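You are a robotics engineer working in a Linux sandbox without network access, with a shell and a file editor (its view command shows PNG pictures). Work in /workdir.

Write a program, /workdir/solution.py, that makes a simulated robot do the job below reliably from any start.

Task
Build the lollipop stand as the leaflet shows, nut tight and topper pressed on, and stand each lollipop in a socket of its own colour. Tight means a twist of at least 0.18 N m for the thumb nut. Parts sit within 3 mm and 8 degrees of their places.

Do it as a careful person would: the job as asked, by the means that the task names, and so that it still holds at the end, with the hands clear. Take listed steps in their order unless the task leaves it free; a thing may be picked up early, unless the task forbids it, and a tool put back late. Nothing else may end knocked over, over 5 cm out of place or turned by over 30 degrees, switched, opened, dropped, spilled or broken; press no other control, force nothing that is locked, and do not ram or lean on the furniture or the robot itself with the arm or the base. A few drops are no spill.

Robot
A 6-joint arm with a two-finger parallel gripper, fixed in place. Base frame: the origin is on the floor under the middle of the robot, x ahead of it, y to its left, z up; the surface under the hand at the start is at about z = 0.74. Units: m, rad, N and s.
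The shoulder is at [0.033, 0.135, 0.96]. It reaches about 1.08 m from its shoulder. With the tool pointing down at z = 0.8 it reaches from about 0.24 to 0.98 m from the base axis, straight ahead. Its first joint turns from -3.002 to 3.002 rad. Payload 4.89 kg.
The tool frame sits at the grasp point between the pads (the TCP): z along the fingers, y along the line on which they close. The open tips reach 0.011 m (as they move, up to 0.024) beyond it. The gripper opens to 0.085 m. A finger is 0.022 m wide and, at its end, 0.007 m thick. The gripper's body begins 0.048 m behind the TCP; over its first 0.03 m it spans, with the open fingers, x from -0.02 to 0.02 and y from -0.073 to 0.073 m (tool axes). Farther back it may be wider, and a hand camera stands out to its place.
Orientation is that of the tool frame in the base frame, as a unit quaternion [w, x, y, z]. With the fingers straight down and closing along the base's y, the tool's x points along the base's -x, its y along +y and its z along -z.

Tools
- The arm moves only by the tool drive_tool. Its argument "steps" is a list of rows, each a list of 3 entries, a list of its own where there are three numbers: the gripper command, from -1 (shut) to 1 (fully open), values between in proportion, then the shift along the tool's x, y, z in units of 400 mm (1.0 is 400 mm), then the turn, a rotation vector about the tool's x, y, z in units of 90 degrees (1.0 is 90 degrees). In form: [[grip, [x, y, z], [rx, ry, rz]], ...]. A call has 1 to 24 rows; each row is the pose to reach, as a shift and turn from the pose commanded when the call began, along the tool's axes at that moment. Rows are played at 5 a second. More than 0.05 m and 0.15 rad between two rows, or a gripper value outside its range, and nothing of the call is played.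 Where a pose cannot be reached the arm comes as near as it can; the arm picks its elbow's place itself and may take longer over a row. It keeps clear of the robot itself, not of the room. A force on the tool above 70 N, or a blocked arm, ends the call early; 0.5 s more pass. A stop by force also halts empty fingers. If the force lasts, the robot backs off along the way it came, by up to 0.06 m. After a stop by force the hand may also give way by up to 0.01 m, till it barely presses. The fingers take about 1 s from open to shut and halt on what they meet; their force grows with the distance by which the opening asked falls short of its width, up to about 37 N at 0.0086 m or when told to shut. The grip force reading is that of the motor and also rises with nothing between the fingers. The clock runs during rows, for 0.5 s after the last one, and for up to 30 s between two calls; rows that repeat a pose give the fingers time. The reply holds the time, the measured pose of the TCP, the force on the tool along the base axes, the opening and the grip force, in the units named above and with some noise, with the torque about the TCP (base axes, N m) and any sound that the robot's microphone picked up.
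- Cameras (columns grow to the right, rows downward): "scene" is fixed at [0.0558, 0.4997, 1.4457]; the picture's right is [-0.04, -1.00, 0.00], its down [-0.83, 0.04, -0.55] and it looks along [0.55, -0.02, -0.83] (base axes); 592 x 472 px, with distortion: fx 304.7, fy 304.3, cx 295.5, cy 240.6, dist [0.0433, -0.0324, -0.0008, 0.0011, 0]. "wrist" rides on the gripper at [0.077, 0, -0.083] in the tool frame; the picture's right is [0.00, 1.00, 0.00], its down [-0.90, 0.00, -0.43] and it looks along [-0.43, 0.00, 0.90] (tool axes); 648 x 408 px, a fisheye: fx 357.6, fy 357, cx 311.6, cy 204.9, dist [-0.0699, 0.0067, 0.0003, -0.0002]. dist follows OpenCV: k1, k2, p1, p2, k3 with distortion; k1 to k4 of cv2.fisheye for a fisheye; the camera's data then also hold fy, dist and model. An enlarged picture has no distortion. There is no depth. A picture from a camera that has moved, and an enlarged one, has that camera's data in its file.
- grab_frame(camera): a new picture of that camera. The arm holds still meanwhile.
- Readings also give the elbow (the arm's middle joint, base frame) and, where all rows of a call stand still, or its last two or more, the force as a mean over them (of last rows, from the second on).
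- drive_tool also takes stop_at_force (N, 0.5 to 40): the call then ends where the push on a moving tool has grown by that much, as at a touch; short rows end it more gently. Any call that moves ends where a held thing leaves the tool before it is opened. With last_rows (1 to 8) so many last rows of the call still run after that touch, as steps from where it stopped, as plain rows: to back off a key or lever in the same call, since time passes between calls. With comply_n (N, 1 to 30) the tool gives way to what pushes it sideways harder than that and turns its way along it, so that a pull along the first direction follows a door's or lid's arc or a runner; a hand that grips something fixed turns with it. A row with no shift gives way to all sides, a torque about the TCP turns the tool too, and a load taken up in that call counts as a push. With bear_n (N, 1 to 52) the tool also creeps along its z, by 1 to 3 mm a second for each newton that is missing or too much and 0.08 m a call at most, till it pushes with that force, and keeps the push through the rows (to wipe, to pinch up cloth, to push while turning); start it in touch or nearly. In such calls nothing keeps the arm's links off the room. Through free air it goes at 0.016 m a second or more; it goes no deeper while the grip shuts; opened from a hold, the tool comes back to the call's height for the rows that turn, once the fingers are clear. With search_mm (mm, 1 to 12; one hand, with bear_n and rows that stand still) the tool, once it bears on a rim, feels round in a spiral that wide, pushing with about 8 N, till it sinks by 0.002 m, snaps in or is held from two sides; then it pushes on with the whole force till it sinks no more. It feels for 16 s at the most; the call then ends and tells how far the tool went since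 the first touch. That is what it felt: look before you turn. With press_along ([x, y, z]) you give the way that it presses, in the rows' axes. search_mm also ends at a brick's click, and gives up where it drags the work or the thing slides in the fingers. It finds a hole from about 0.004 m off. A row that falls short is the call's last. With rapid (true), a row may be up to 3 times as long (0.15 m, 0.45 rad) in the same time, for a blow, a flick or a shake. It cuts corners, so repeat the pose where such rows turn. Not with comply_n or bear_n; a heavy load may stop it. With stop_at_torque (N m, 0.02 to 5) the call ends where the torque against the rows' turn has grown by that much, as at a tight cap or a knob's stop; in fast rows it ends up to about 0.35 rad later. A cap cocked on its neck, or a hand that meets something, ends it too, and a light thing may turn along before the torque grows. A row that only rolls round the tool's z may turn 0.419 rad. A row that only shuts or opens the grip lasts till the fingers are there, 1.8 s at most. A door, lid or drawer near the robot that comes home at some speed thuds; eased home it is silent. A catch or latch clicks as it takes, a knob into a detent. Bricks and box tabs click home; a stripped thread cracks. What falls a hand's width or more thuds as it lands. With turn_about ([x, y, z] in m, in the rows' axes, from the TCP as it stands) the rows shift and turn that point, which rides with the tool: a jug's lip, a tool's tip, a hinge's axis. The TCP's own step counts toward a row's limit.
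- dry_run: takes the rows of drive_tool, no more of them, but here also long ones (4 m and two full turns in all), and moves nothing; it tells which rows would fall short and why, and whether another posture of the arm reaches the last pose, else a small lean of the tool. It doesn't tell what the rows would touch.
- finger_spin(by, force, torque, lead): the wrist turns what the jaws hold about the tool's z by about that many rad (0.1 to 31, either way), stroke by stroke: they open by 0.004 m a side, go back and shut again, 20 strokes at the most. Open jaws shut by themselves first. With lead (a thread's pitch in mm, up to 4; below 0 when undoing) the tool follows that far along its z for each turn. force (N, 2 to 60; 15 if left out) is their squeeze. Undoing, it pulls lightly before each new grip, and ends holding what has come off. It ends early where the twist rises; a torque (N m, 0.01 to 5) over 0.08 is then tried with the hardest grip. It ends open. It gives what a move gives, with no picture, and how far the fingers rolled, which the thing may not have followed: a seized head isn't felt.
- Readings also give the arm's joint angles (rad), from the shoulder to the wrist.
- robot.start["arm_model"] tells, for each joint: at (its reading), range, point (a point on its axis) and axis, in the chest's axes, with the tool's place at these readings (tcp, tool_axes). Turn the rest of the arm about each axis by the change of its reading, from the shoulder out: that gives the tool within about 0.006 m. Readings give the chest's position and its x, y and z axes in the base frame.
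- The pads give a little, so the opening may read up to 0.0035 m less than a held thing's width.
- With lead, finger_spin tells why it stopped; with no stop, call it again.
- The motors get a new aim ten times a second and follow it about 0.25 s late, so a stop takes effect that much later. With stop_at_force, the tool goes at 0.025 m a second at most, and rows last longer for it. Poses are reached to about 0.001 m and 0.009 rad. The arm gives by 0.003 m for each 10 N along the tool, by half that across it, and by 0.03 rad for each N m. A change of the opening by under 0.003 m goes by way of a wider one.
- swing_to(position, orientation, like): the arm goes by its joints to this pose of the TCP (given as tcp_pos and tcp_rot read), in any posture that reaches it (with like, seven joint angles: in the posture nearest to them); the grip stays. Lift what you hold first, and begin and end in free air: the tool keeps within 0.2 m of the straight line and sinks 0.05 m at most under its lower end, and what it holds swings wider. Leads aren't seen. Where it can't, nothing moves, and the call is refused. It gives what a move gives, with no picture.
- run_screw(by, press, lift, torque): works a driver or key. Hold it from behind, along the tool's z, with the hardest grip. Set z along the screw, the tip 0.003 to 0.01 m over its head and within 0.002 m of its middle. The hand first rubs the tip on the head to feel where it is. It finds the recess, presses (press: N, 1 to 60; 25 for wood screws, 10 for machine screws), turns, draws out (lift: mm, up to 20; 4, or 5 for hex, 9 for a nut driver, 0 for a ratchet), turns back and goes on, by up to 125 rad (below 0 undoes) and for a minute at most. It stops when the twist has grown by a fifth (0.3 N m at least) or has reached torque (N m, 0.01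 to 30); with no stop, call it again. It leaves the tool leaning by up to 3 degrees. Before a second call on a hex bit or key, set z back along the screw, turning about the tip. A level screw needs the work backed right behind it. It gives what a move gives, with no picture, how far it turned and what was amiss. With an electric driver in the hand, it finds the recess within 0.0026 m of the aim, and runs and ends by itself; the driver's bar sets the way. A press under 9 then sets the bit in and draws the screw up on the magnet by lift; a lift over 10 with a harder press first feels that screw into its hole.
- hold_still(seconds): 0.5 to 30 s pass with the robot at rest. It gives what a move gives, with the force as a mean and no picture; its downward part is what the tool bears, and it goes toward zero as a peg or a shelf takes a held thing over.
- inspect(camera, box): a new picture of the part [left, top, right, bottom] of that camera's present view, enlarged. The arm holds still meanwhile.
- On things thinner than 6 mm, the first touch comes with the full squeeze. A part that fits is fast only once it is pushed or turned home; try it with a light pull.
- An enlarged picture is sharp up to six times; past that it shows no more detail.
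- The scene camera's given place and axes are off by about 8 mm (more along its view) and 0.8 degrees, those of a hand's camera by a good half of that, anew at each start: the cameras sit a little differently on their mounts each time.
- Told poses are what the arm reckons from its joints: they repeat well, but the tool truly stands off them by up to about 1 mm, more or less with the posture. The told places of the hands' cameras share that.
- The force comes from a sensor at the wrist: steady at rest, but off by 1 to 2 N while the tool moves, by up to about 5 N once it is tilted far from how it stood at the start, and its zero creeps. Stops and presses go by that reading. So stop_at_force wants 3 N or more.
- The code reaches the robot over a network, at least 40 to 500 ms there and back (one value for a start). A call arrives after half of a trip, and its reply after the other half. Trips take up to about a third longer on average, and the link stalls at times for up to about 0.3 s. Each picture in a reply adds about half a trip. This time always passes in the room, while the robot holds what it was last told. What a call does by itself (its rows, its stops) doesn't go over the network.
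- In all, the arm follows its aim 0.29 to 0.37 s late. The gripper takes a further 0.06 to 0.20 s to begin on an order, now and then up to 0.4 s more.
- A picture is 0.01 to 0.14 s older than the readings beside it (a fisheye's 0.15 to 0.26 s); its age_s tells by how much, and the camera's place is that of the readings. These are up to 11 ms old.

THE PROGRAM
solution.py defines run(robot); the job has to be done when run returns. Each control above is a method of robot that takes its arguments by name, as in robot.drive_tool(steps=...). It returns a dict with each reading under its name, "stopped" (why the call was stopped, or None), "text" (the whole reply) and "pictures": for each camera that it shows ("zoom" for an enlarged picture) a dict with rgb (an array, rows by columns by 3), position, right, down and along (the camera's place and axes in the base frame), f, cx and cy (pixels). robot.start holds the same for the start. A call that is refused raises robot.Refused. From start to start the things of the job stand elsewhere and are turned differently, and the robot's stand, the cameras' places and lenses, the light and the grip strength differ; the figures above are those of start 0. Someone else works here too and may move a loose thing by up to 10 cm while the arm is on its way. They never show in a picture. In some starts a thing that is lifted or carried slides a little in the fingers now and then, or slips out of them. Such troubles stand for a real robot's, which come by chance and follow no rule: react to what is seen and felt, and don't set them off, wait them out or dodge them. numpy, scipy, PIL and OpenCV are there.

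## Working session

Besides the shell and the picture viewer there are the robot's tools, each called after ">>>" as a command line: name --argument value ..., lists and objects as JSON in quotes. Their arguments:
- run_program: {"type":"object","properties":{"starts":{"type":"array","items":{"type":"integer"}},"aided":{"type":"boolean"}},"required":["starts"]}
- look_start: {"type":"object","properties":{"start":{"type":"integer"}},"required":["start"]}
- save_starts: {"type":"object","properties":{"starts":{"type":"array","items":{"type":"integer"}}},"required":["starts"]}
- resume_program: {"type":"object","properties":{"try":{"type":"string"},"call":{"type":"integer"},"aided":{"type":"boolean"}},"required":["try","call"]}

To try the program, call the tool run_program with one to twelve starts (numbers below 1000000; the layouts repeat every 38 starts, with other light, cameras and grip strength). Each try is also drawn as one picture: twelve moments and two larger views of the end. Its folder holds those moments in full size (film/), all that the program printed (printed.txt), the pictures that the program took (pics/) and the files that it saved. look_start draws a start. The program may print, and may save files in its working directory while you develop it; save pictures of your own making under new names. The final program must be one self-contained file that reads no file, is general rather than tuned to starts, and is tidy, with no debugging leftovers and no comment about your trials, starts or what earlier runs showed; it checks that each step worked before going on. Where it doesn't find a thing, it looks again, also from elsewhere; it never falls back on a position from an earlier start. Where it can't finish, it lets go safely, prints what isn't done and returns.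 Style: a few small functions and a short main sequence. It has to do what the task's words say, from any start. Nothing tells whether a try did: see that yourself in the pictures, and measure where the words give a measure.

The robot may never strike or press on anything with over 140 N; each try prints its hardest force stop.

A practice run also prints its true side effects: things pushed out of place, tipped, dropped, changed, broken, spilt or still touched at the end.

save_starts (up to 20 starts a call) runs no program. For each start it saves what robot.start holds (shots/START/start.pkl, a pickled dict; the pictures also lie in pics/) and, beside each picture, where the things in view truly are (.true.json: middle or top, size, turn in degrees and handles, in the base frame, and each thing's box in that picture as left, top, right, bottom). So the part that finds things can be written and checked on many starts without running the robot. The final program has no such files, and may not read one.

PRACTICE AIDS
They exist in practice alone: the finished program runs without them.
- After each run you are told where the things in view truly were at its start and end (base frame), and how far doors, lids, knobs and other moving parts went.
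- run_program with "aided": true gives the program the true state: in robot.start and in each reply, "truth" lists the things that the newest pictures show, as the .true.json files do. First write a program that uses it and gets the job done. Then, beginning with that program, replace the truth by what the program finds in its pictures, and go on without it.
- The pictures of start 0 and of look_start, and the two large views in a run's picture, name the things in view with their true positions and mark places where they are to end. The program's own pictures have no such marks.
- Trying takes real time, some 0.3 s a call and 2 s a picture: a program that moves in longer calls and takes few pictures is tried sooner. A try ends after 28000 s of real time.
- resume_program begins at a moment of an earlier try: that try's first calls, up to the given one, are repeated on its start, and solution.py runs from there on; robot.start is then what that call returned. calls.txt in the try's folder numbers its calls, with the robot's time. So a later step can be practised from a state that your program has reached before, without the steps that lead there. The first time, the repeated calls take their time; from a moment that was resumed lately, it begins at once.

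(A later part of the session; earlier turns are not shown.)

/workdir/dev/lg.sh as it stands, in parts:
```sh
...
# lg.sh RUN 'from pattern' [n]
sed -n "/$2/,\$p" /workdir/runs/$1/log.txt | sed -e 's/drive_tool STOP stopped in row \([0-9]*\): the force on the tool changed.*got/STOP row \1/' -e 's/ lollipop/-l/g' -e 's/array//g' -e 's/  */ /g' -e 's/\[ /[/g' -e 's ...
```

>>> run_program --starts '[0,1,2,5,35]'

```text
start 0: the program ran to its end; ended at 1224 s after 495 calls; force stops 0; side effects: none; picture: runs/015_start0/film.png
truly, at the start (base frame, m): stand foot middle [0.552, 0.481, 0.837], turned -45.0 degrees; large tier middle [0.368, 0.63, 0.755], turned -41.0 degrees; small tier middle [0.584, 0.728, 0.755], turned -150.0 degrees; short sleeve middle [0.547, 0.86, 0.751], turned -29.0 degrees; long sleeve middle [0.41, 0.459, 0.77], turned -109.0 degrees; collar middle [0.242, 0.865, 0.744], turned -55.0 degrees; lollipop middle [0.788, 0.197, 0.752], turned 20.0 degrees; lollipop middle [0.67, 0.635, 0.748], turned 159.0 degrees; lollipop middle [0.72, 0.489, 0.748], turned -179.0 degrees; lollipop middle [0.895, 0.355, 0.748], turned 33.0 degrees; lollipop middle [0.436, 0.389, 0.748], turned -56.0 degrees; lollipop middle [0.696, 0.405, 0.752], turned -119.0 degrees; lollipop middle [0.658, 0.439, 0.748], turned 131.0 degrees; lollipop middle [0.633, 0.557, 0.748], turned 173.0 degrees; lollipop middle [0.78, 0.351, 0.752], turned 174.0 degrees; lollipop middle [0.502, 0.332, 0.748], turned 4.0 degrees
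truly, at the end (base frame, m): stand foot middle [0.551, 0.48, 0.837], turned -53.0 degrees; large tier middle [0.551, 0.48, 0.795], turned -56.0 degrees; small tier middle [0.551, 0.48, 0.884], turned 123.0 degrees; collar middle [0.552, 0.481, 0.903], turned 62.0 degrees; lollipop middle [0.591, 0.418, 0.832], turned -171.0 degrees; lollipop middle [0.52, 0.414, 0.832], turned 159.0 degrees; lollipop middle [0.506, 0.542, 0.832], turned 58.0 degrees; lollipop middle [0.475, 0.477, 0.832], turned 89.0 degrees; lollipop middle [0.586, 0.546, 0.832], turned -20.0 degrees; lollipop middle [0.509, 0.492, 0.921], turned 98.0 degrees; lollipop middle [0.539, 0.438, 0.921], turned -179.0 degrees; lollipop middle [0.593, 0.468, 0.921], turned -92.0 degrees; lollipop middle [0.563, 0.522, 0.921], turned -12.0 degrees; thumb nut middle [0.551, 0.48, 0.914], turned -128.0 degrees; ball topper middle [0.551, 0.48, 0.963], turned 15.0 degrees

start 1: the program ran to its end; ended at 1915 s after 681 calls; force stops 0; side effects: none; picture: runs/015_start1/film.png
truly, at the start (base frame, m): stand foot middle [0.453, 0.401, 0.837], turned 125.0 degrees; large tier middle [0.301, 0.565, 0.755], turned 17.0 degrees; small tier middle [0.618, 0.821, 0.755], turned 8.0 degrees; short sleeve middle [0.137, 0.658, 0.751], turned 99.0 degrees; long sleeve middle [0.227, 0.875, 0.77], turned 177.0 degrees; collar middle [0.166, 0.856, 0.744], turned 34.0 degrees; lollipop middle [0.806, 0.402, 0.748], turned -123.0 degrees; lollipop middle [0.495, 0.625, 0.748], turned 100.0 degrees; lollipop middle [0.728, 0.378, 0.756], turned -174.0 degrees; lollipop middle [0.752, 0.509, 0.748], turned 11.0 degrees; lollipop middle [0.863, 0.372, 0.748], turned -166.0 degrees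; lollipop middle [0.609, 0.23, 0.748], turned 2.0 degrees; lollipop middle [0.536, 0.292, 0.748], turned -94.0 degrees; lollipop middle [0.59, 0.543, 0.748], turned 134.0 degrees; lollipop middle [0.612, 0.467, 0.748], turned -10.0 degrees; lollipop middle [0.737, 0.213, 0.754], turned 124.0 degrees
truly, at the end (base frame, m): large tier middle [0.452, 0.401, 0.795], turned -80.0 degrees; small tier middle [0.452, 0.401, 0.884], turned -81.0 degrees; collar middle [0.451, 0.401, 0.903], turned -28.0 degrees; lollipop middle [0.807, 0.403, 0.748], turned -127.0 degrees; lollipop middle [0.383, 0.429, 0.832], turned 65.0 degrees; lollipop middle [0.511, 0.45, 0.832], turned -16.0 degrees; lollipop middle [0.439, 0.477, 0.832], turned 4.0 degrees; lollipop middle [0.863, 0.372, 0.748], turned -166.0 degrees; lollipop middle [0.392, 0.355, 0.832], turned 135.0 degrees; lollipop middle [0.486, 0.377, 0.921], turned -146.0 degrees; lollipop middle [0.476, 0.434, 0.921], turned -45.0 degrees; lollipop middle [0.418, 0.428, 0.921], turned 44.0 degrees; lollipop middle [0.426, 0.368, 0.921], turned 123.0 degrees; thumb nut middle [0.452, 0.401, 0.914], turned 96.0 degrees; ball topper middle [0.452, 0.401, 0.963], turned 145.0 degrees
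Not done: there is an empty socket for the yellow lollipop. Still to place: yellow lollipop

start 2: the program ran to its end; ended at 548 s after 194 calls; force stops 0; side effects: none; picture: runs/015_start2/film.png
truly, at the start (base frame, m): stand foot middle [0.449, 0.306, 0.837], turned 63.0 degrees; large tier middle [0.249, 0.492, 0.755], turned -72.0 degrees; small tier middle [0.431, 0.654, 0.755], turned 158.0 degrees; short sleeve middle [0.078, 0.553, 0.751], turned 127.0 degrees; long sleeve middle [0.175, 0.756, 0.753], turned 45.0 degrees; collar middle [0.507, 0.574, 0.744], turned 155.0 degrees; lollipop middle [0.633, 0.078, 0.748], turned -72.0 degrees; lollipop middle [0.638, 0.341, 0.752], turned 121.0 degrees; lollipop middle [0.475, 0.146, 0.748], turned -34.0 degrees; lollipop middle [0.595, 0.237, 0.756], turned -56.0 degrees; lollipop middle [0.603, 0.626, 0.748], turned 12.0 degrees; lollipop middle [0.723, 0.203, 0.756], turned -51.0 degrees; lollipop middle [0.739, 0.287, 0.752], turned 134.0 degrees; lollipop middle [0.571, 0.416, 0.748], turned 40.0 degrees; lollipop middle [0.514, 0.488, 0.748], turned 167.0 degrees; lollipop middle [0.823, 0.124, 0.748], turned -162.0 degrees
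truly, at the end (base frame, m): stand foot middle [0.449, 0.305, 0.837], turned 63.0 degrees; large tier middle [0.449, 0.305, 0.795], turned -122.0 degrees; small tier middle [0.449, 0.305, 0.884], turned 58.0 degrees; long sleeve middle [0.448, 0.305, 0.84], turned -47.0 degrees; collar middle [0.449, 0.306, 0.903], turned 131.0 degrees; lollipop middle [0.487, 0.372, 0.832], turned -7.0 degrees; lollipop middle [0.638, 0.341, 0.752], turned 121.0 degrees; lollipop middle [0.595, 0.237, 0.756], turned -56.0 degrees; lollipop middle [0.603, 0.626, 0.748], turned 12.0 degrees; lollipop middle [0.723, 0.203, 0.756], turned -51.0 degrees; lollipop middle [0.739, 0.287, 0.752], turned 134.0 degrees; lollipop middle [0.571, 0.416, 0.748], turned 40.0 degrees; lollipop middle [0.514, 0.488, 0.748], turned 167.0 degrees; lollipop middle [0.823, 0.124, 0.748], turned -162.0 degrees; thumb nut middle [0.449, 0.305, 0.914], turned -48.0 degrees; ball topper middle [0.449, 0.305, 0.963], turned -9.0 degrees
Not done: the arm fell short. Still to place: green lollipop, yellow lollipop, red lollipop, orange lollipop, purple lollipop
The hand is not clear: the arm fell short

start 5: the program ran to its end; ended at 1306 s after 531 calls; force stops 0; side effects: none; picture: runs/015_start5/film.png
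truly, at the start (base frame, m): stand foot middle [0.573, 0.377, 0.837], turned 50.0 degrees; large tier middle [0.336, 0.527, 0.755], turned -45.0 degrees; small tier middle [0.26, 0.884, 0.755], turned -102.0 degrees; short sleeve middle [0.172, 0.797, 0.751], turned -48.0 degrees; long sleeve middle [0.432, 0.607, 0.77], turned 28.0 degrees; collar middle [0.286, 0.402, 0.744], turned -63.0 degrees; lollipop middle [0.76, 0.235, 0.752], turned 89.0 degrees; lollipop middle [0.657, 0.119, 0.752], turned -57.0 degrees; lollipop middle [0.408, 0.171, 0.748], turned 124.0 degrees; lollipop middle [0.86, 0.21, 0.748], turned 138.0 degrees; lollipop middle [0.728, 0.064, 0.752], turned -35.0 degrees; lollipop middle [0.693, 0.298, 0.753], turned -19.0 degrees; lollipop middle [0.512, 0.524, 0.748], turned 56.0 degrees; lollipop middle [0.343, 0.322, 0.748], turned 94.0 degrees; lollipop middle [0.921, 0.134, 0.748], turned 111.0 degrees; lollipop middle [0.837, 0.285, 0.748], turned 62.0 degrees
truly, at the end (base frame, m): stand foot middle [0.574, 0.378, 0.837], turned 50.0 degrees; large tier middle [0.574, 0.378, 0.795], turned -133.0 degrees; small tier middle [0.573, 0.378, 0.885], turned -134.0 degrees; long sleeve middle [0.573, 0.377, 0.84], turned 78.0 degrees; collar middle [0.574, 0.377, 0.903], turned -90.0 degrees; lollipop middle [0.626, 0.433, 0.832], turned -99.0 degrees; lollipop middle [0.594, 0.302, 0.832], turned 112.0 degrees; lollipop middle [0.501, 0.398, 0.832], turned 71.0 degrees; lollipop middle [0.52, 0.325, 0.832], turned 141.0 degrees; lollipop middle [0.555, 0.451, 0.832], turned 12.0 degrees; lollipop middle [0.646, 0.358, 0.832], turned -108.0 degrees; lollipop middle [0.572, 0.42, 0.921], turned -98.0 degrees; lollipop middle [0.531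, 0.376, 0.921], turned 111.0 degrees; lollipop middle [0.573, 0.331, 0.921], turned 158.0 degrees; lollipop middle [0.618, 0.38, 0.921], turned 11.0 degrees; thumb nut middle [0.574, 0.378, 0.914], turned 62.0 degrees

start 35: the program ran to its end; ended at 4824 s after 2344 calls; force stops 0; side effects: lolly on the floor; picture: runs/015_start35/film.png
truly, at the start (base frame, m): stand foot middle [0.445, 0.339, 0.837], turned 149.0 degrees; large tier middle [0.236, 0.485, 0.755], turned -91.0 degrees; small tier middle [0.723, 0.671, 0.755], turned 39.0 degrees; short sleeve middle [0.192, 0.738, 0.755], turned 98.0 degrees; long sleeve middle [0.378, 0.788, 0.753], turned 48.0 degrees; collar middle [0.511, 0.654, 0.744], turned -21.0 degrees; lollipop middle [0.918, 0.244, 0.748], turned -114.0 degrees; lollipop middle [0.653, 0.501, 0.748], turned 17.0 degrees; lollipop middle [0.681, 0.346, 0.756], turned -22.0 degrees; lollipop middle [0.817, 0.39, 0.748], turned 94.0 degrees; lollipop middle [0.616, 0.591, 0.748], turned -22.0 degrees; lollipop middle [0.878, 0.141, 0.748], turned -69.0 degrees; lollipop middle [0.801, 0.298, 0.756], turned -133.0 degrees; lollipop middle [0.623, 0.138, 0.748], turned 99.0 degrees; lollipop middle [0.448, 0.545, 0.748], turned -91.0 degrees; lollipop middle [0.729, 0.265, 0.756], turned 9.0 degrees
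truly, at the end (base frame, m): stand foot middle [0.445, 0.34, 0.837], turned 149.0 degrees; large tier middle [0.445, 0.34, 0.795], turned 150.0 degrees; small tier middle [0.445, 0.34, 0.885], turned -32.0 degrees; long sleeve middle [0.444, 0.34, 0.84], turned -35.0 degrees; collar middle [0.445, 0.34, 0.903], turned -45.0 degrees; lollipop middle [0.513, 0.3, 0.832], turned -104.0 degrees; lollipop middle [0.38, 0.304, 0.832], turned 104.0 degrees; lollipop middle [0.442, 0.263, 0.832], turned -176.0 degrees; lollipop middle [0.379, 0.378, 0.832], turned 85.0 degrees; lollipop middle [0.514, 0.378, 0.832], turned -28.0 degrees; lollipop middle [0.447, 0.414, 0.832], turned -5.0 degrees; lollipop middle [0.405, 0.33, 0.921], turned 83.0 degrees; lollipop middle [0.454, 0.3, 0.921], turned -167.0 degrees; lollipop middle [0.728, 0.265, 0.756], turned 9.0 degrees; thumb nut middle [0.445, 0.34, 0.914], turned -16.0 degrees; ball topper middle [0.445, 0.34, 0.963], turned 54.0 degrees
Not done: there is an empty socket for the purple lollipop, orange lollipop. Still to place: orange lollipop, purple lollipop
```

```bash
cd /workdir; for s in 0 5 1 2; do echo "== $s"; grep -E '!!|\?\?|END|nut at|thud|Traceback' runs/015_start$s/log.txt | sed -e 's/ lollipop/-l/g' -e 's/  */ /g' | cut -c1-150 | head -40; done; head -2 runs/015_start0/log.txt | cut -c1-400
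```

```text
== 0
[ 115 257.3] !! TROUBLE the collar does not go into its place
[ 162 356.6] !! TROUBLE the thumb nut did not stay where it was put
[ 192 603.4] nut at [ -0.2 -0.3 166. ] [0.85, 0.84]
[ 330 892.8] ?? HOLD CHANGED yellow-l [ 2.9 1.2 -2.9] #94
[ 332 897.2] ?? MISSED large tier short 17.4 raised 0.0 side [ 1.1 -0.2] yellow-l
[ 337 903.9] ?? MISSED large tier short 19.9 raised 0.0 side [0. 0.5] yellow-l
[ 347 921.6] !! TROUBLE there is no way to grip the green-l
[ 495 1223.7] END real 1547s cpu 99s pictures 140
== 5
[ 117 271.4] #36 left thumb nut at goal
[ 134 472.3] nut at [ -0.4 0.1 166.1] [0.82, 0.8]
[ 145 500.6] ?? HOLD CHANGED topper [-1. 7.4 -0.9] #44
[ 147 505.6] ?? MISSED foot short 8.7 raised 0.0 side [-0.3 -0.3] topper
[ 152 513.3] ?? MISSED foot short 9.1 raised 0.0 side [-0.2 0.3] topper
[ 157 521.1] ?? MISSED foot short 8.6 raised 0.0 side [-0.5 -0.1] topper
[ 162 529.0] ?? MISSED foot short 8.3 raised 0.0 side [0.3 0.5] topper
[ 414 1066.4] ?? HOLD CHANGED purple-l [ 4. 0.3 -6.3] #112
[ 416 1070.7] ?? MISSED small tier short 19.4 raised 0.0 side [0.3 0.2] purple-l
[ 422 1081.3] drive_tool ['heard: thud'] F [-0.5, -0.5, -1.5] z 0.9613 w 0.0451
[ 424 1083.0] !! TROUBLE the purple-l did not stay where it was put
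[ 462 1165.7] ?? HOLD CHANGED purple-l [ 4. 0.6 -5.3] #126
[ 464 1171.4] ?? MISSED small tier short 19.2 raised 0.0 side [0.1 0.9] purple-l
[ 470 1181.1] drive_tool ['heard: thud, thud'] F [-0.2, -0.3, -0.7] z 0.9688 w 0.0451
[ 472 1182.8] !! TROUBLE the purple-l did not stay where it was put
[ 510 1265.2] ?? HOLD CHANGED purple-l [ 4.1 0.1 -5.2] #140
[ 512 1269.5] ?? MISSED small tier short 19.2 raised 0.0 side [-0.2 0.4] purple-l
[ 515 1272.0] ?? HOLD CHANGED purple-l [-4.1 -0.1 5.6] #141
[ 531 1305.8] END real 1613s cpu 95s pictures 147
== 1
[ 133 334.9] #40 left thumb nut at goal
[ 149 552.1] nut at [ 0. 0.3 167. ] [0.77, 0.74]
[ 223 731.8] !! TROUBLE there is no way to grip the red-l
[ 241 783.5] !! TROUBLE something is in the way of the fingers at the yellow-l
[ 257 826.0] !! TROUBLE something is in the way of the fingers at the yellow-l
[ 273 868.2] !! TROUBLE something is in the way of the fingers at the yellow-l
[ 289 911.4] !! TROUBLE something is in the way of the fingers at the yellow-l
[ 305 954.4] !! TROUBLE something is in the way of the fingers at the yellow-l
[ 321 997.9] !! TROUBLE something is in the way of the fingers at the yellow-l
[ 337 1040.7] !! TROUBLE something is in the way of the fingers at the yellow-l
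[ 353 1083.3] !! TROUBLE something is in the way of the fingers at the yellow-l
[ 369 1126.2] !! TROUBLE something is in the way of the fingers at the yellow-l
[ 385 1169.5] !! TROUBLE something is in the way of the fingers at the yellow-l
[ 385 1169.5] !! TROUBLE something is in the way of the fingers at the yellow-l
[ 408 1227.0] ?? HOLD CHANGED purple-l [ 13.1 0.4 -23.4] #131
[ 408 1227.0] !! TROUBLE the purple-l does not go into its place
[ 500 1449.4] ?? HOLD CHANGED purple-l [ 3.8 -0.4 -6.3] #155
[ 502 1454.4] ?? MISSED small tier short 19.5 raised 0.0 side [ 0.1 -0. ] purple-l
[ 505 1457.2] ?? HOLD CHANGED purple-l [-4.3 0.6 5.1] #156
[ 525 1508.0] !! TROUBLE something is in the way of the fingers at the yellow-l
[ 541 1549.6] !! TROUBLE something is in the way of the fingers at the yellow-l
[ 557 1591.4] !! TROUBLE something is in the way of the fingers at the yellow-l
[ 573 1633.3] !! TROUBLE something is in the way of the fingers at the yellow-l
[ 589 1675.3] !! TROUBLE something is in the way of the fingers at the yellow-l
[ 605 1717.9] !! TROUBLE something is in the way of the fingers at the yellow-l
[ 621 1760.5] !! TROUBLE something is in the way of the fingers at the yellow-l
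[ 637 1803.0] !! TROUBLE something is in the way of the fingers at the yellow-l
[ 653 1844.9] !! TROUBLE something is in the way of the fingers at the yellow-l
[ 669 1887.4] !! TROUBLE something is in the way of the fingers at the yellow-l
[ 669 1887.4] !! TROUBLE something is in the way of the fingers at the yellow-l
[ 680 1911.1] !! TROUBLE there is an empty socket for the yellow-l
[ 681 1914.7] END real 2127s cpu 152s pictures 222
== 2
[ 118 243.2] #36 left thumb nut at goal
[ 135 444.2] nut at [ 0. 0.3 166.6] [0.76, 0.72]
[ 176 528.4] ?? HOLD CHANGED green-l [ 6.5 0.7 -9.3] #52
[ 179 535.2] drive_tool ['heard: thud, thud'] F [2.1, -2.6, -1.8] z 0.8721 w 0.0452
[ 181 536.6] !! TROUBLE the green-l did not stay where it was put
[ 184 539.2] !! TROUBLE row 1 steps farther than a row can; nothing moved
[ 185 540.1] !! TROUBLE the arm fell short
[ 186 541.0] !! TROUBLE the arm fell short
[ 187 541.8] !! TROUBLE the arm fell short
[ 188 542.7] !! TROUBLE the arm fell short
[ 189 543.5] !! TROUBLE the arm fell short
[ 190 544.3] !! TROUBLE the arm fell short
[ 191 545.2] !! TROUBLE the arm fell short
[ 192 546.0] !! TROUBLE the arm fell short
[ 192 546.0] !! TROUBLE the arm fell short
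[ 193 546.9] !! TROUBLE the arm fell short
[ 194 547.7] !! TROUBLE the arm fell short
[ 194 547.7] END real 731s cpu 36s pictures 53
[   1    5.8] ['stopped', 'text', 'clock', 'tcp_pos', 'tcp_rot', 'contact_force', 'wrist_torque', 'width', 'gripper_force', 'joint angles', 'elbow', "joints allow a turn about the tool's z of", 'chest position', 'chest axes', 'pictures']
[  25   46.1] scene: foot [551.7 480.2 739.6] yaw 134.3 0.69 fixtures [0.83, 0.58, 0.72] loose 17 [('thumb nut', 0.67)] fix [1.6 0.6 1.9] [-0.1  0.1  0.3]
```

View /workdir/runs/015_start0/film.png

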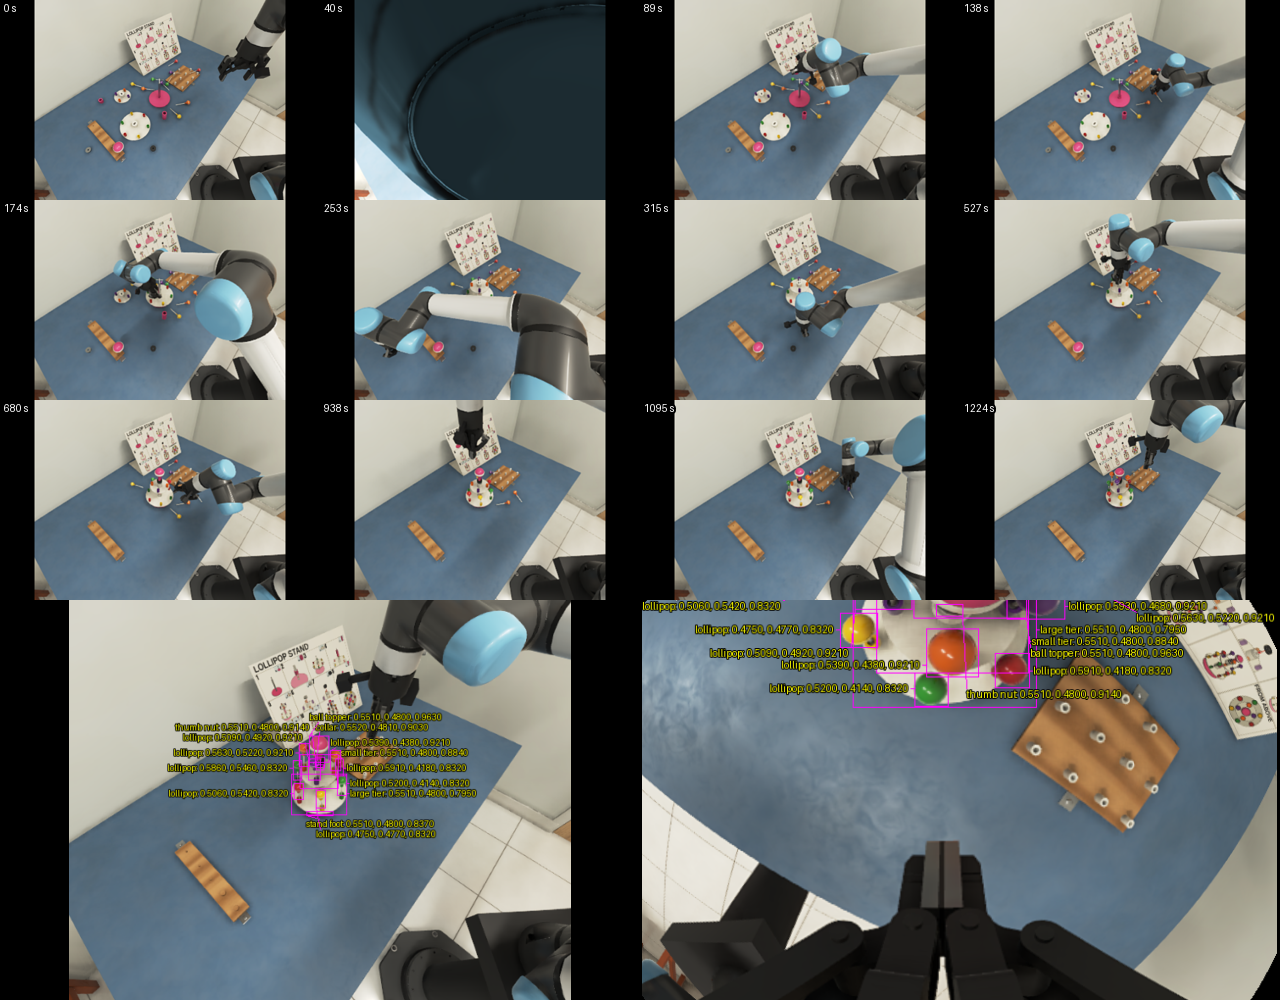

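```bash
cd /workdir; wc -l dev/src/*.py; cat dev/src/00_head.py dev/src/10_models.py
```

```text
  109 dev/src/00_head.py
  193 dev/src/10_models.py
  193 dev/src/20_vision.py
  240 dev/src/30_detect.py
  218 dev/src/40_plan.py
  118 dev/src/50_arm.py
  186 dev/src/55_scene.py
  350 dev/src/60_job.py
 1607 total
"""Build the lollipop stand as the leaflet shows and stand the lollipops in their sockets.

Parts are found with the wrist camera: colours give a first guess and a model of each part is
then fitted to the edges in the pictures. Poses are 4 x 4 matrices in the base frame; a part's
own z runs along its axis, from the end that goes down in the finished stand.
"""
from collections import namedtuple
from copy import copy
from dataclasses import dataclass
from functools import lru_cache, reduce
from itertools import product

import cv2
import numpy as np
from numpy.linalg import inv
from scipy.ndimage import maximum_filter1d
from scipy.optimize import least_squares
from scipy.spatial.transform import Rotation

cv2.setNumThreads(1)


class Trouble(Exception):
    """A step did not work."""


# ---------------------------------------------------------------- geometry

UP = np.array([0.0, 0.0, 1.0])
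TABLE = 0.74


def unit(v):
    v = np.asarray(v, float)
    return v / np.maximum(np.linalg.norm(v, axis=-1, keepdims=True), 1e-12)


def heading(angle):
    angle = np.asarray(angle, float)
    return np.stack([np.cos(angle), np.sin(angle), 0 * angle], -1)


def bearing(v):
    return np.arctan2(v[..., 1], v[..., 0])


def angle_between(a, b):
    return np.arccos(np.clip((unit(a) * unit(b)).sum(-1), -1, 1))


def turn(rotvec):
    return Rotation.from_rotvec(rotvec).as_matrix()


def rotvec_of(matrix):
    return Rotation.from_matrix(matrix).as_rotvec()


def swing(a, b):
    """The least rotation that takes direction a to direction b."""
    return turn(unit(np.cross(a, b)) * angle_between(a, b)[..., None])


def frame(place, axes=np.eye(3)):
    place, axes = np.asarray(place, float), np.asarray(axes, float)
    pose = np.zeros(np.broadcast_shapes(place.shape[:-1], axes.shape[:-2]) + (4, 4))
    pose[..., :3, :3], pose[..., :3, 3], pose[..., 3, 3] = axes, place, 1
    return pose


def place_of(pose):
    return pose[..., :3, 3]


def axis_of(pose):
    return pose[..., :3, 2]


def shifted(pose, by):
    return frame(place_of(pose) + by, pose[..., :3, :3])


def apply(pose, points):
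    return np.asarray(points) @ np.swapaxes(pose[..., :3, :3], -1, -2) + pose[..., None, :3, 3]


def along(pose, height):
    """The point at this height on a pose's own z axis."""
    return place_of(pose) + height * axis_of(pose)


def spun(pose, angles):
    """The pose turned about its own axis by each of these angles."""
    return pose @ frame(np.zeros(3), turn(np.multiply.outer(angles, UP)))


def tilt_of(pose):
    return angle_between(axis_of(pose), UP)


def twist(six):
    return frame(six[:3], turn(six[3:]))


def apart(a, b):
    """The level distance between points."""
    return np.linalg.norm((np.asarray(a) - b)[..., :2], axis=-1)



# ---------------------------------------------------------------- the parts

Piece = namedtuple("Piece", "colour points")  # convex; one without a colour only hides and obstructs


def lathe(colour, *rings, at=(0, 0), sides=40):
    """A round piece from pairs of radius and height. Pieces are given in mm."""
    circle = heading(np.arange(sides) * 2 * np.pi / sides)
    return Piece(colour, np.concatenate([r * circle + [at[0], at[1], h] for r, h in rings]) / 1000)


def ball(colour, radius, height):
    return lathe(colour, *[(radius * np.sin(a), height - radius * np.cos(a)) for a in np.linspace(0.1, 3.04, 17)])


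def block(colour, xs, ys, zs):
    return Piece(colour, np.array(list(product(xs, ys, zs))) / 1000)


@dataclass(eq=False)
class Kind:
    name: str
    shape: list
    colour: str = None  # it is first spotted as a round patch of this colour ...
    radius: float = 0  # ... and this radius, ...
    middle: float = 0  # ... at this height on its axis
    width: float = 0  # between the pads, ...
    grip: float = 0  # ... at this height on its axis
    rests: list = ()  # the tilt of its axis and the height of its middle, for each way in which it may lie
    keyed: bool = False  # its turn about its axis matters, up to half a turn
    sockets: tuple = ()  # colour and mouth of each
    count: int = 1

    @property
    def length(self):
        return max(piece.points[:, 2].max() for piece in self.shape)

    @property
    def is_lollipop(self):
        return self.colour in LOLLIPOPS

    @property
    def has_ball(self):
        return self.is_lollipop or self is TOPPER

    @property
    def reversible(self):
        return self in (SHORT_SLEEVE, LONG_SLEEVE, COLLAR)


@dataclass(eq=False)
class Thing:
    kind: Kind
    pose: np.ndarray
    score: float = 1.0

    @property
    def middle(self):
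        return along(self.pose, self.kind.middle)

    @property
    def reversed(self):
        return Thing(self.kind, self.pose @ frame(self.kind.length * UP, turn([np.pi, 0, 0])))

    @property
    def pieces(self):
        return [Piece(piece.colour, apply(self.pose, piece.points)) for piece in self.kind.shape]


def solids_of(things):
    return [piece.points for thing in things for piece in thing.pieces]


def tier(name, radius, ring, first, colours):
    spots = ring * heading(np.radians(first) + np.arange(2 * len(colours)) * np.pi / len(colours))
    shape = [lathe("white", (radius, 0), (radius, 5), sides=96), lathe(None, (16, 5), (16, 30)),
             block("hole", (-7.5, 7.5), (-4.5, 4.5), (30,))]
    shape += [lathe(colour, (7.2, 5), (7.2, 25), at=spot) for colour, spot in zip(2 * colours, spots)]
    return Kind(name, shape, "white", radius / 1000, 0.005, 0.032, 0.021, [(0, 0.005)], keyed=True,
                sockets=tuple(zip(2 * colours, spots / 1000 + 0.025 * UP)))


def sleeve(name, length, grip):
    shape = [lathe("pink", (13.5, 0), (13.5, length)), lathe("hole", (8.5, length))]
    return Kind(name, shape, "pink", 0.0135, length / 2000, 0.027, grip,
                [(0, length / 2000), (np.pi / 2, 0.0135)])


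def lollipop(colour):
    shape = [ball(colour, 12.85, 81), lathe(colour, (13.2, 78.7), (13.2, 83.3)), lathe(colour, (4.7, 58), (2.6, 64)),
             lathe(colour, (2.6, 64), (2.6, 69)), lathe("grey", (1.3, 0), (2, 0.7), (2, 58))]
    return Kind(colour + " lollipop", shape, colour, 0.013, 0.081, 0.027, 0.081, [(1.434, 0.0132)], count=2)


def rack():
    spots = 62 * np.array([(x, y, 0) for y in (-1, 0, 1) for x in (-1.5, -0.5, 0.5, 1.5) if y < 1 or abs(x) < 1])
    shape = [block("wood", (-109, 109), (-79.5, 79.5), (0, 8)), block(None, (-14, 14), (-104, 104), (0, 6))]
    shape += [lathe("white", (6.3, 8), (6.3, 29.5), at=spot) for spot in spots]
    return Kind("rack", shape, sockets=tuple(("white", spot / 1000 + 0.0295 * UP) for spot in spots))


DISC = lathe("pink", (70, 2), (70, 8.5), (69.55, 9.55), (68.5, 10), sides=96)
POST_END = [block("metal", (-7, 7), (-4, 4), (158.5,)), lathe("metal", (3, 160), (3, 193), (2, 194))]
FOOT = Kind("foot", [DISC, block(None, (-7, 7), (-4, 4), (10, 160)), POST_END[1]], "pink", 0.07, 0.01, keyed=True)
SHORT_SLEEVE = sleeve("short sleeve", 22, 0.013)
LONG_SLEEVE = sleeve("long sleeve", 60, 0.036)
LARGE_TIER = tier("large tier", 88, 76, 0, ["red", "yellow", "green"])
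SMALL_TIER = tier("small tier", 55, 44, 45, ["purple", "orange"])
COLLAR = Kind("collar", [lathe("metal", (14, 8)), lathe(None, (13, 0), (13, 6)), lathe("hole", (3.5, 8))],
              "grey", 0.014, 0.004, 0.028, 0.006, [(0, 0.004), (np.pi / 2, 0.014)])
NUT = Kind("thumb nut", [lathe("dark", (14.75, 4.5), (14.75, 14)), lathe(None, (7, 0), (7, 4.5)),
                         lathe("hole", (3.27, 14)), lathe("hole", (3.27, 0))],
           "black", 0.015, 0.009, 0.0295, 0.009, [(0, 0.009), (np.pi / 2, 0.015), (np.pi, 0.005)])
TOPPER = Kind("topper", [ball("pink", 24, 52), lathe("white", (25.2, 48.5), (25.2, 55.5)),
                         lathe("pink", (8, 0), (8, 30)), lathe("hole", (3.2, 0))],
              "pink", 0.024, 0.052, 0.048, 0.052, [(0, 0.052), (1.24, 0.024), (np.pi, 0.0195)])
LOLLIPOPS = {colour: lollipop(colour) for colour in ("green", "yellow", "red", "orange", "purple")}
RACK = rack()
TRAY = Kind("tray", [block("wood", (-137, 137), (-25.5, 25.5), (0, 8)), block(None, (-160, 160), (-14, 14), (0, 6)),
                     block(None, (-118, 118), (-9, 9), (0, 15))])
LEAFLET = Kind("leaflet", [Piece("white", np.array([
    (x, 0.097 + side * 0.097 * (1 - rise), 0.266 * rise) for x in (-0.218, 0.218) for side in (-1, 1)
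    for rise in (step / 6, (step + 1) / 6)])) for step in range(6)])
WALL = Kind("wall", [block(None, (-2000, 2000), (190, 2000), (0, 1500))])

# The leaflet's order, with the height above the table at which each part comes to rest on the post.
STACK = {SHORT_SLEEVE: 0.018, LARGE_TIER: 0.04, LONG_SLEEVE: 0.07, SMALL_TIER: 0.13, COLLAR: 0.16, NUT: 0.174,
         TOPPER: 0.185}
LOOSE = list(STACK) + list(LOLLIPOPS.values())
POST_TOP, STUD_TOP, NUT_TIGHT, SOCKET_DEPTH = 0.16, 0.194, 0.1675, 0.02


# ---------------------------------------------------------------- the arm and the hand

SHOULDER = np.array([0.06, 0.0, 0.96])
UPPER_ARM, FOREARM, WRIST_SIDE, WRIST_LINK, HAND = 0.425, 0.392, 0.134, 0.100, 0.2418
FULL_GAP, PAD_HALF = 0.085, 0.011

Posture = namedtuple("Posture", "reach span roll links")


def wrist_axes(place, z):
    """The wrist's centre from the shoulder, the arm's outward direction, and that of the last link."""
    wrist = place - HAND * z - SHOULDER
    pan = bearing(wrist) - np.arcsin(WRIST_SIDE / np.maximum(apart(wrist, 0), WRIST_SIDE))
    return wrist, heading(pan), unit(np.cross(z, heading(pan + np.pi / 2)))


def posture(tool):
    """How far the arm stretches for a tool pose, its last joint's angle, and points along its links."""
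    wrist, out, link = wrist_axes(place_of(tool), axis_of(tool))
    bend, side = wrist - WRIST_LINK * link, np.cross(UP, out)
    end = bend - WRIST_SIDE * side
    reach = np.linalg.norm(end, axis=-1, keepdims=True)
    share = np.clip((reach ** 2 + UPPER_ARM ** 2 - FOREARM ** 2) / (2 * reach * UPPER_ARM), -1, 1)
    elbow = UPPER_ARM * (share * unit(end) + np.sqrt(1 - share ** 2) * np.cross(unit(end), side))
    links = [wrist + 0.05 * axis_of(tool), wrist, bend, *np.linspace(end, elbow, 6), elbow + WRIST_SIDE * side]
    roll = np.arctan2((tool[..., :3, 1] * link).sum(-1), -(tool[..., :3, 0] * link).sum(-1))
    return Posture(reach[..., 0], (end * out).sum(-1), roll, np.stack(links, -2) + SHOULDER)


def tool_pose(place, z, roll):
    """The tool pose with this direction of the fingers and this angle of the last joint."""
    link = wrist_axes(place, z)[2]
    x = -np.cos(roll)[..., None] * link - np.sin(roll)[..., None] * np.cross(z, link)
    return frame(place, np.stack([x, np.cross(z, x), np.broadcast_to(z, x.shape)], -1))


def tip_reach(gap):
    """How far the fingertips stand out beyond the TCP."""
    return np.sqrt(0.0574 ** 2 - (gap / 2 - 0.0057) ** 2) - 0.033


def loft(*ends):
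    """The corners of a solid between two rectangles, each as (x from, x to, y from, y to, z) in mm."""
    return np.array([[[(x, y, end[4]) for y in end[2:4]] for x in end[:2]] for end in ends]) / 1000


def finger_solids(gap):
    y, z = 500 * gap, 1000 * tip_reach(gap)
    cuts = [(-11, 11, y, y + 7.5, z), (-11, 11, y, y + 13, z - 9), (-11, 11, y, y + 14, z - 30),
            (-11, 11, y, y + 20, z - 38)]
    finger = [loft(a, b) for a, b in zip(cuts, cuts[1:])]
    finger.append(loft((-19.5, 19.5, y + 1, y + 30, z - 39), (-19.5, 19.5, 6, 74, -70)))
    return finger + [solid * [1, -1, 1] for solid in finger]


BODY_SOLIDS = [loft((-20, 20, -70, 70, -62), (-20, 20, -70, 70, -95)),
               loft((-32, 32, -38, 38, -68), (-42, 42, -42, 42, -150)),
               loft((-57, -35, -24, 24, -88), (-57, -35, -24, 24, -135))]
CAMERA_SOLIDS = [loft((63, 103, -17, 17, -76), (63, 103, -17, 17, -118)),
                 loft((35, 70, -9, 9, -88), (35, 70, -9, 9, -112))]
```

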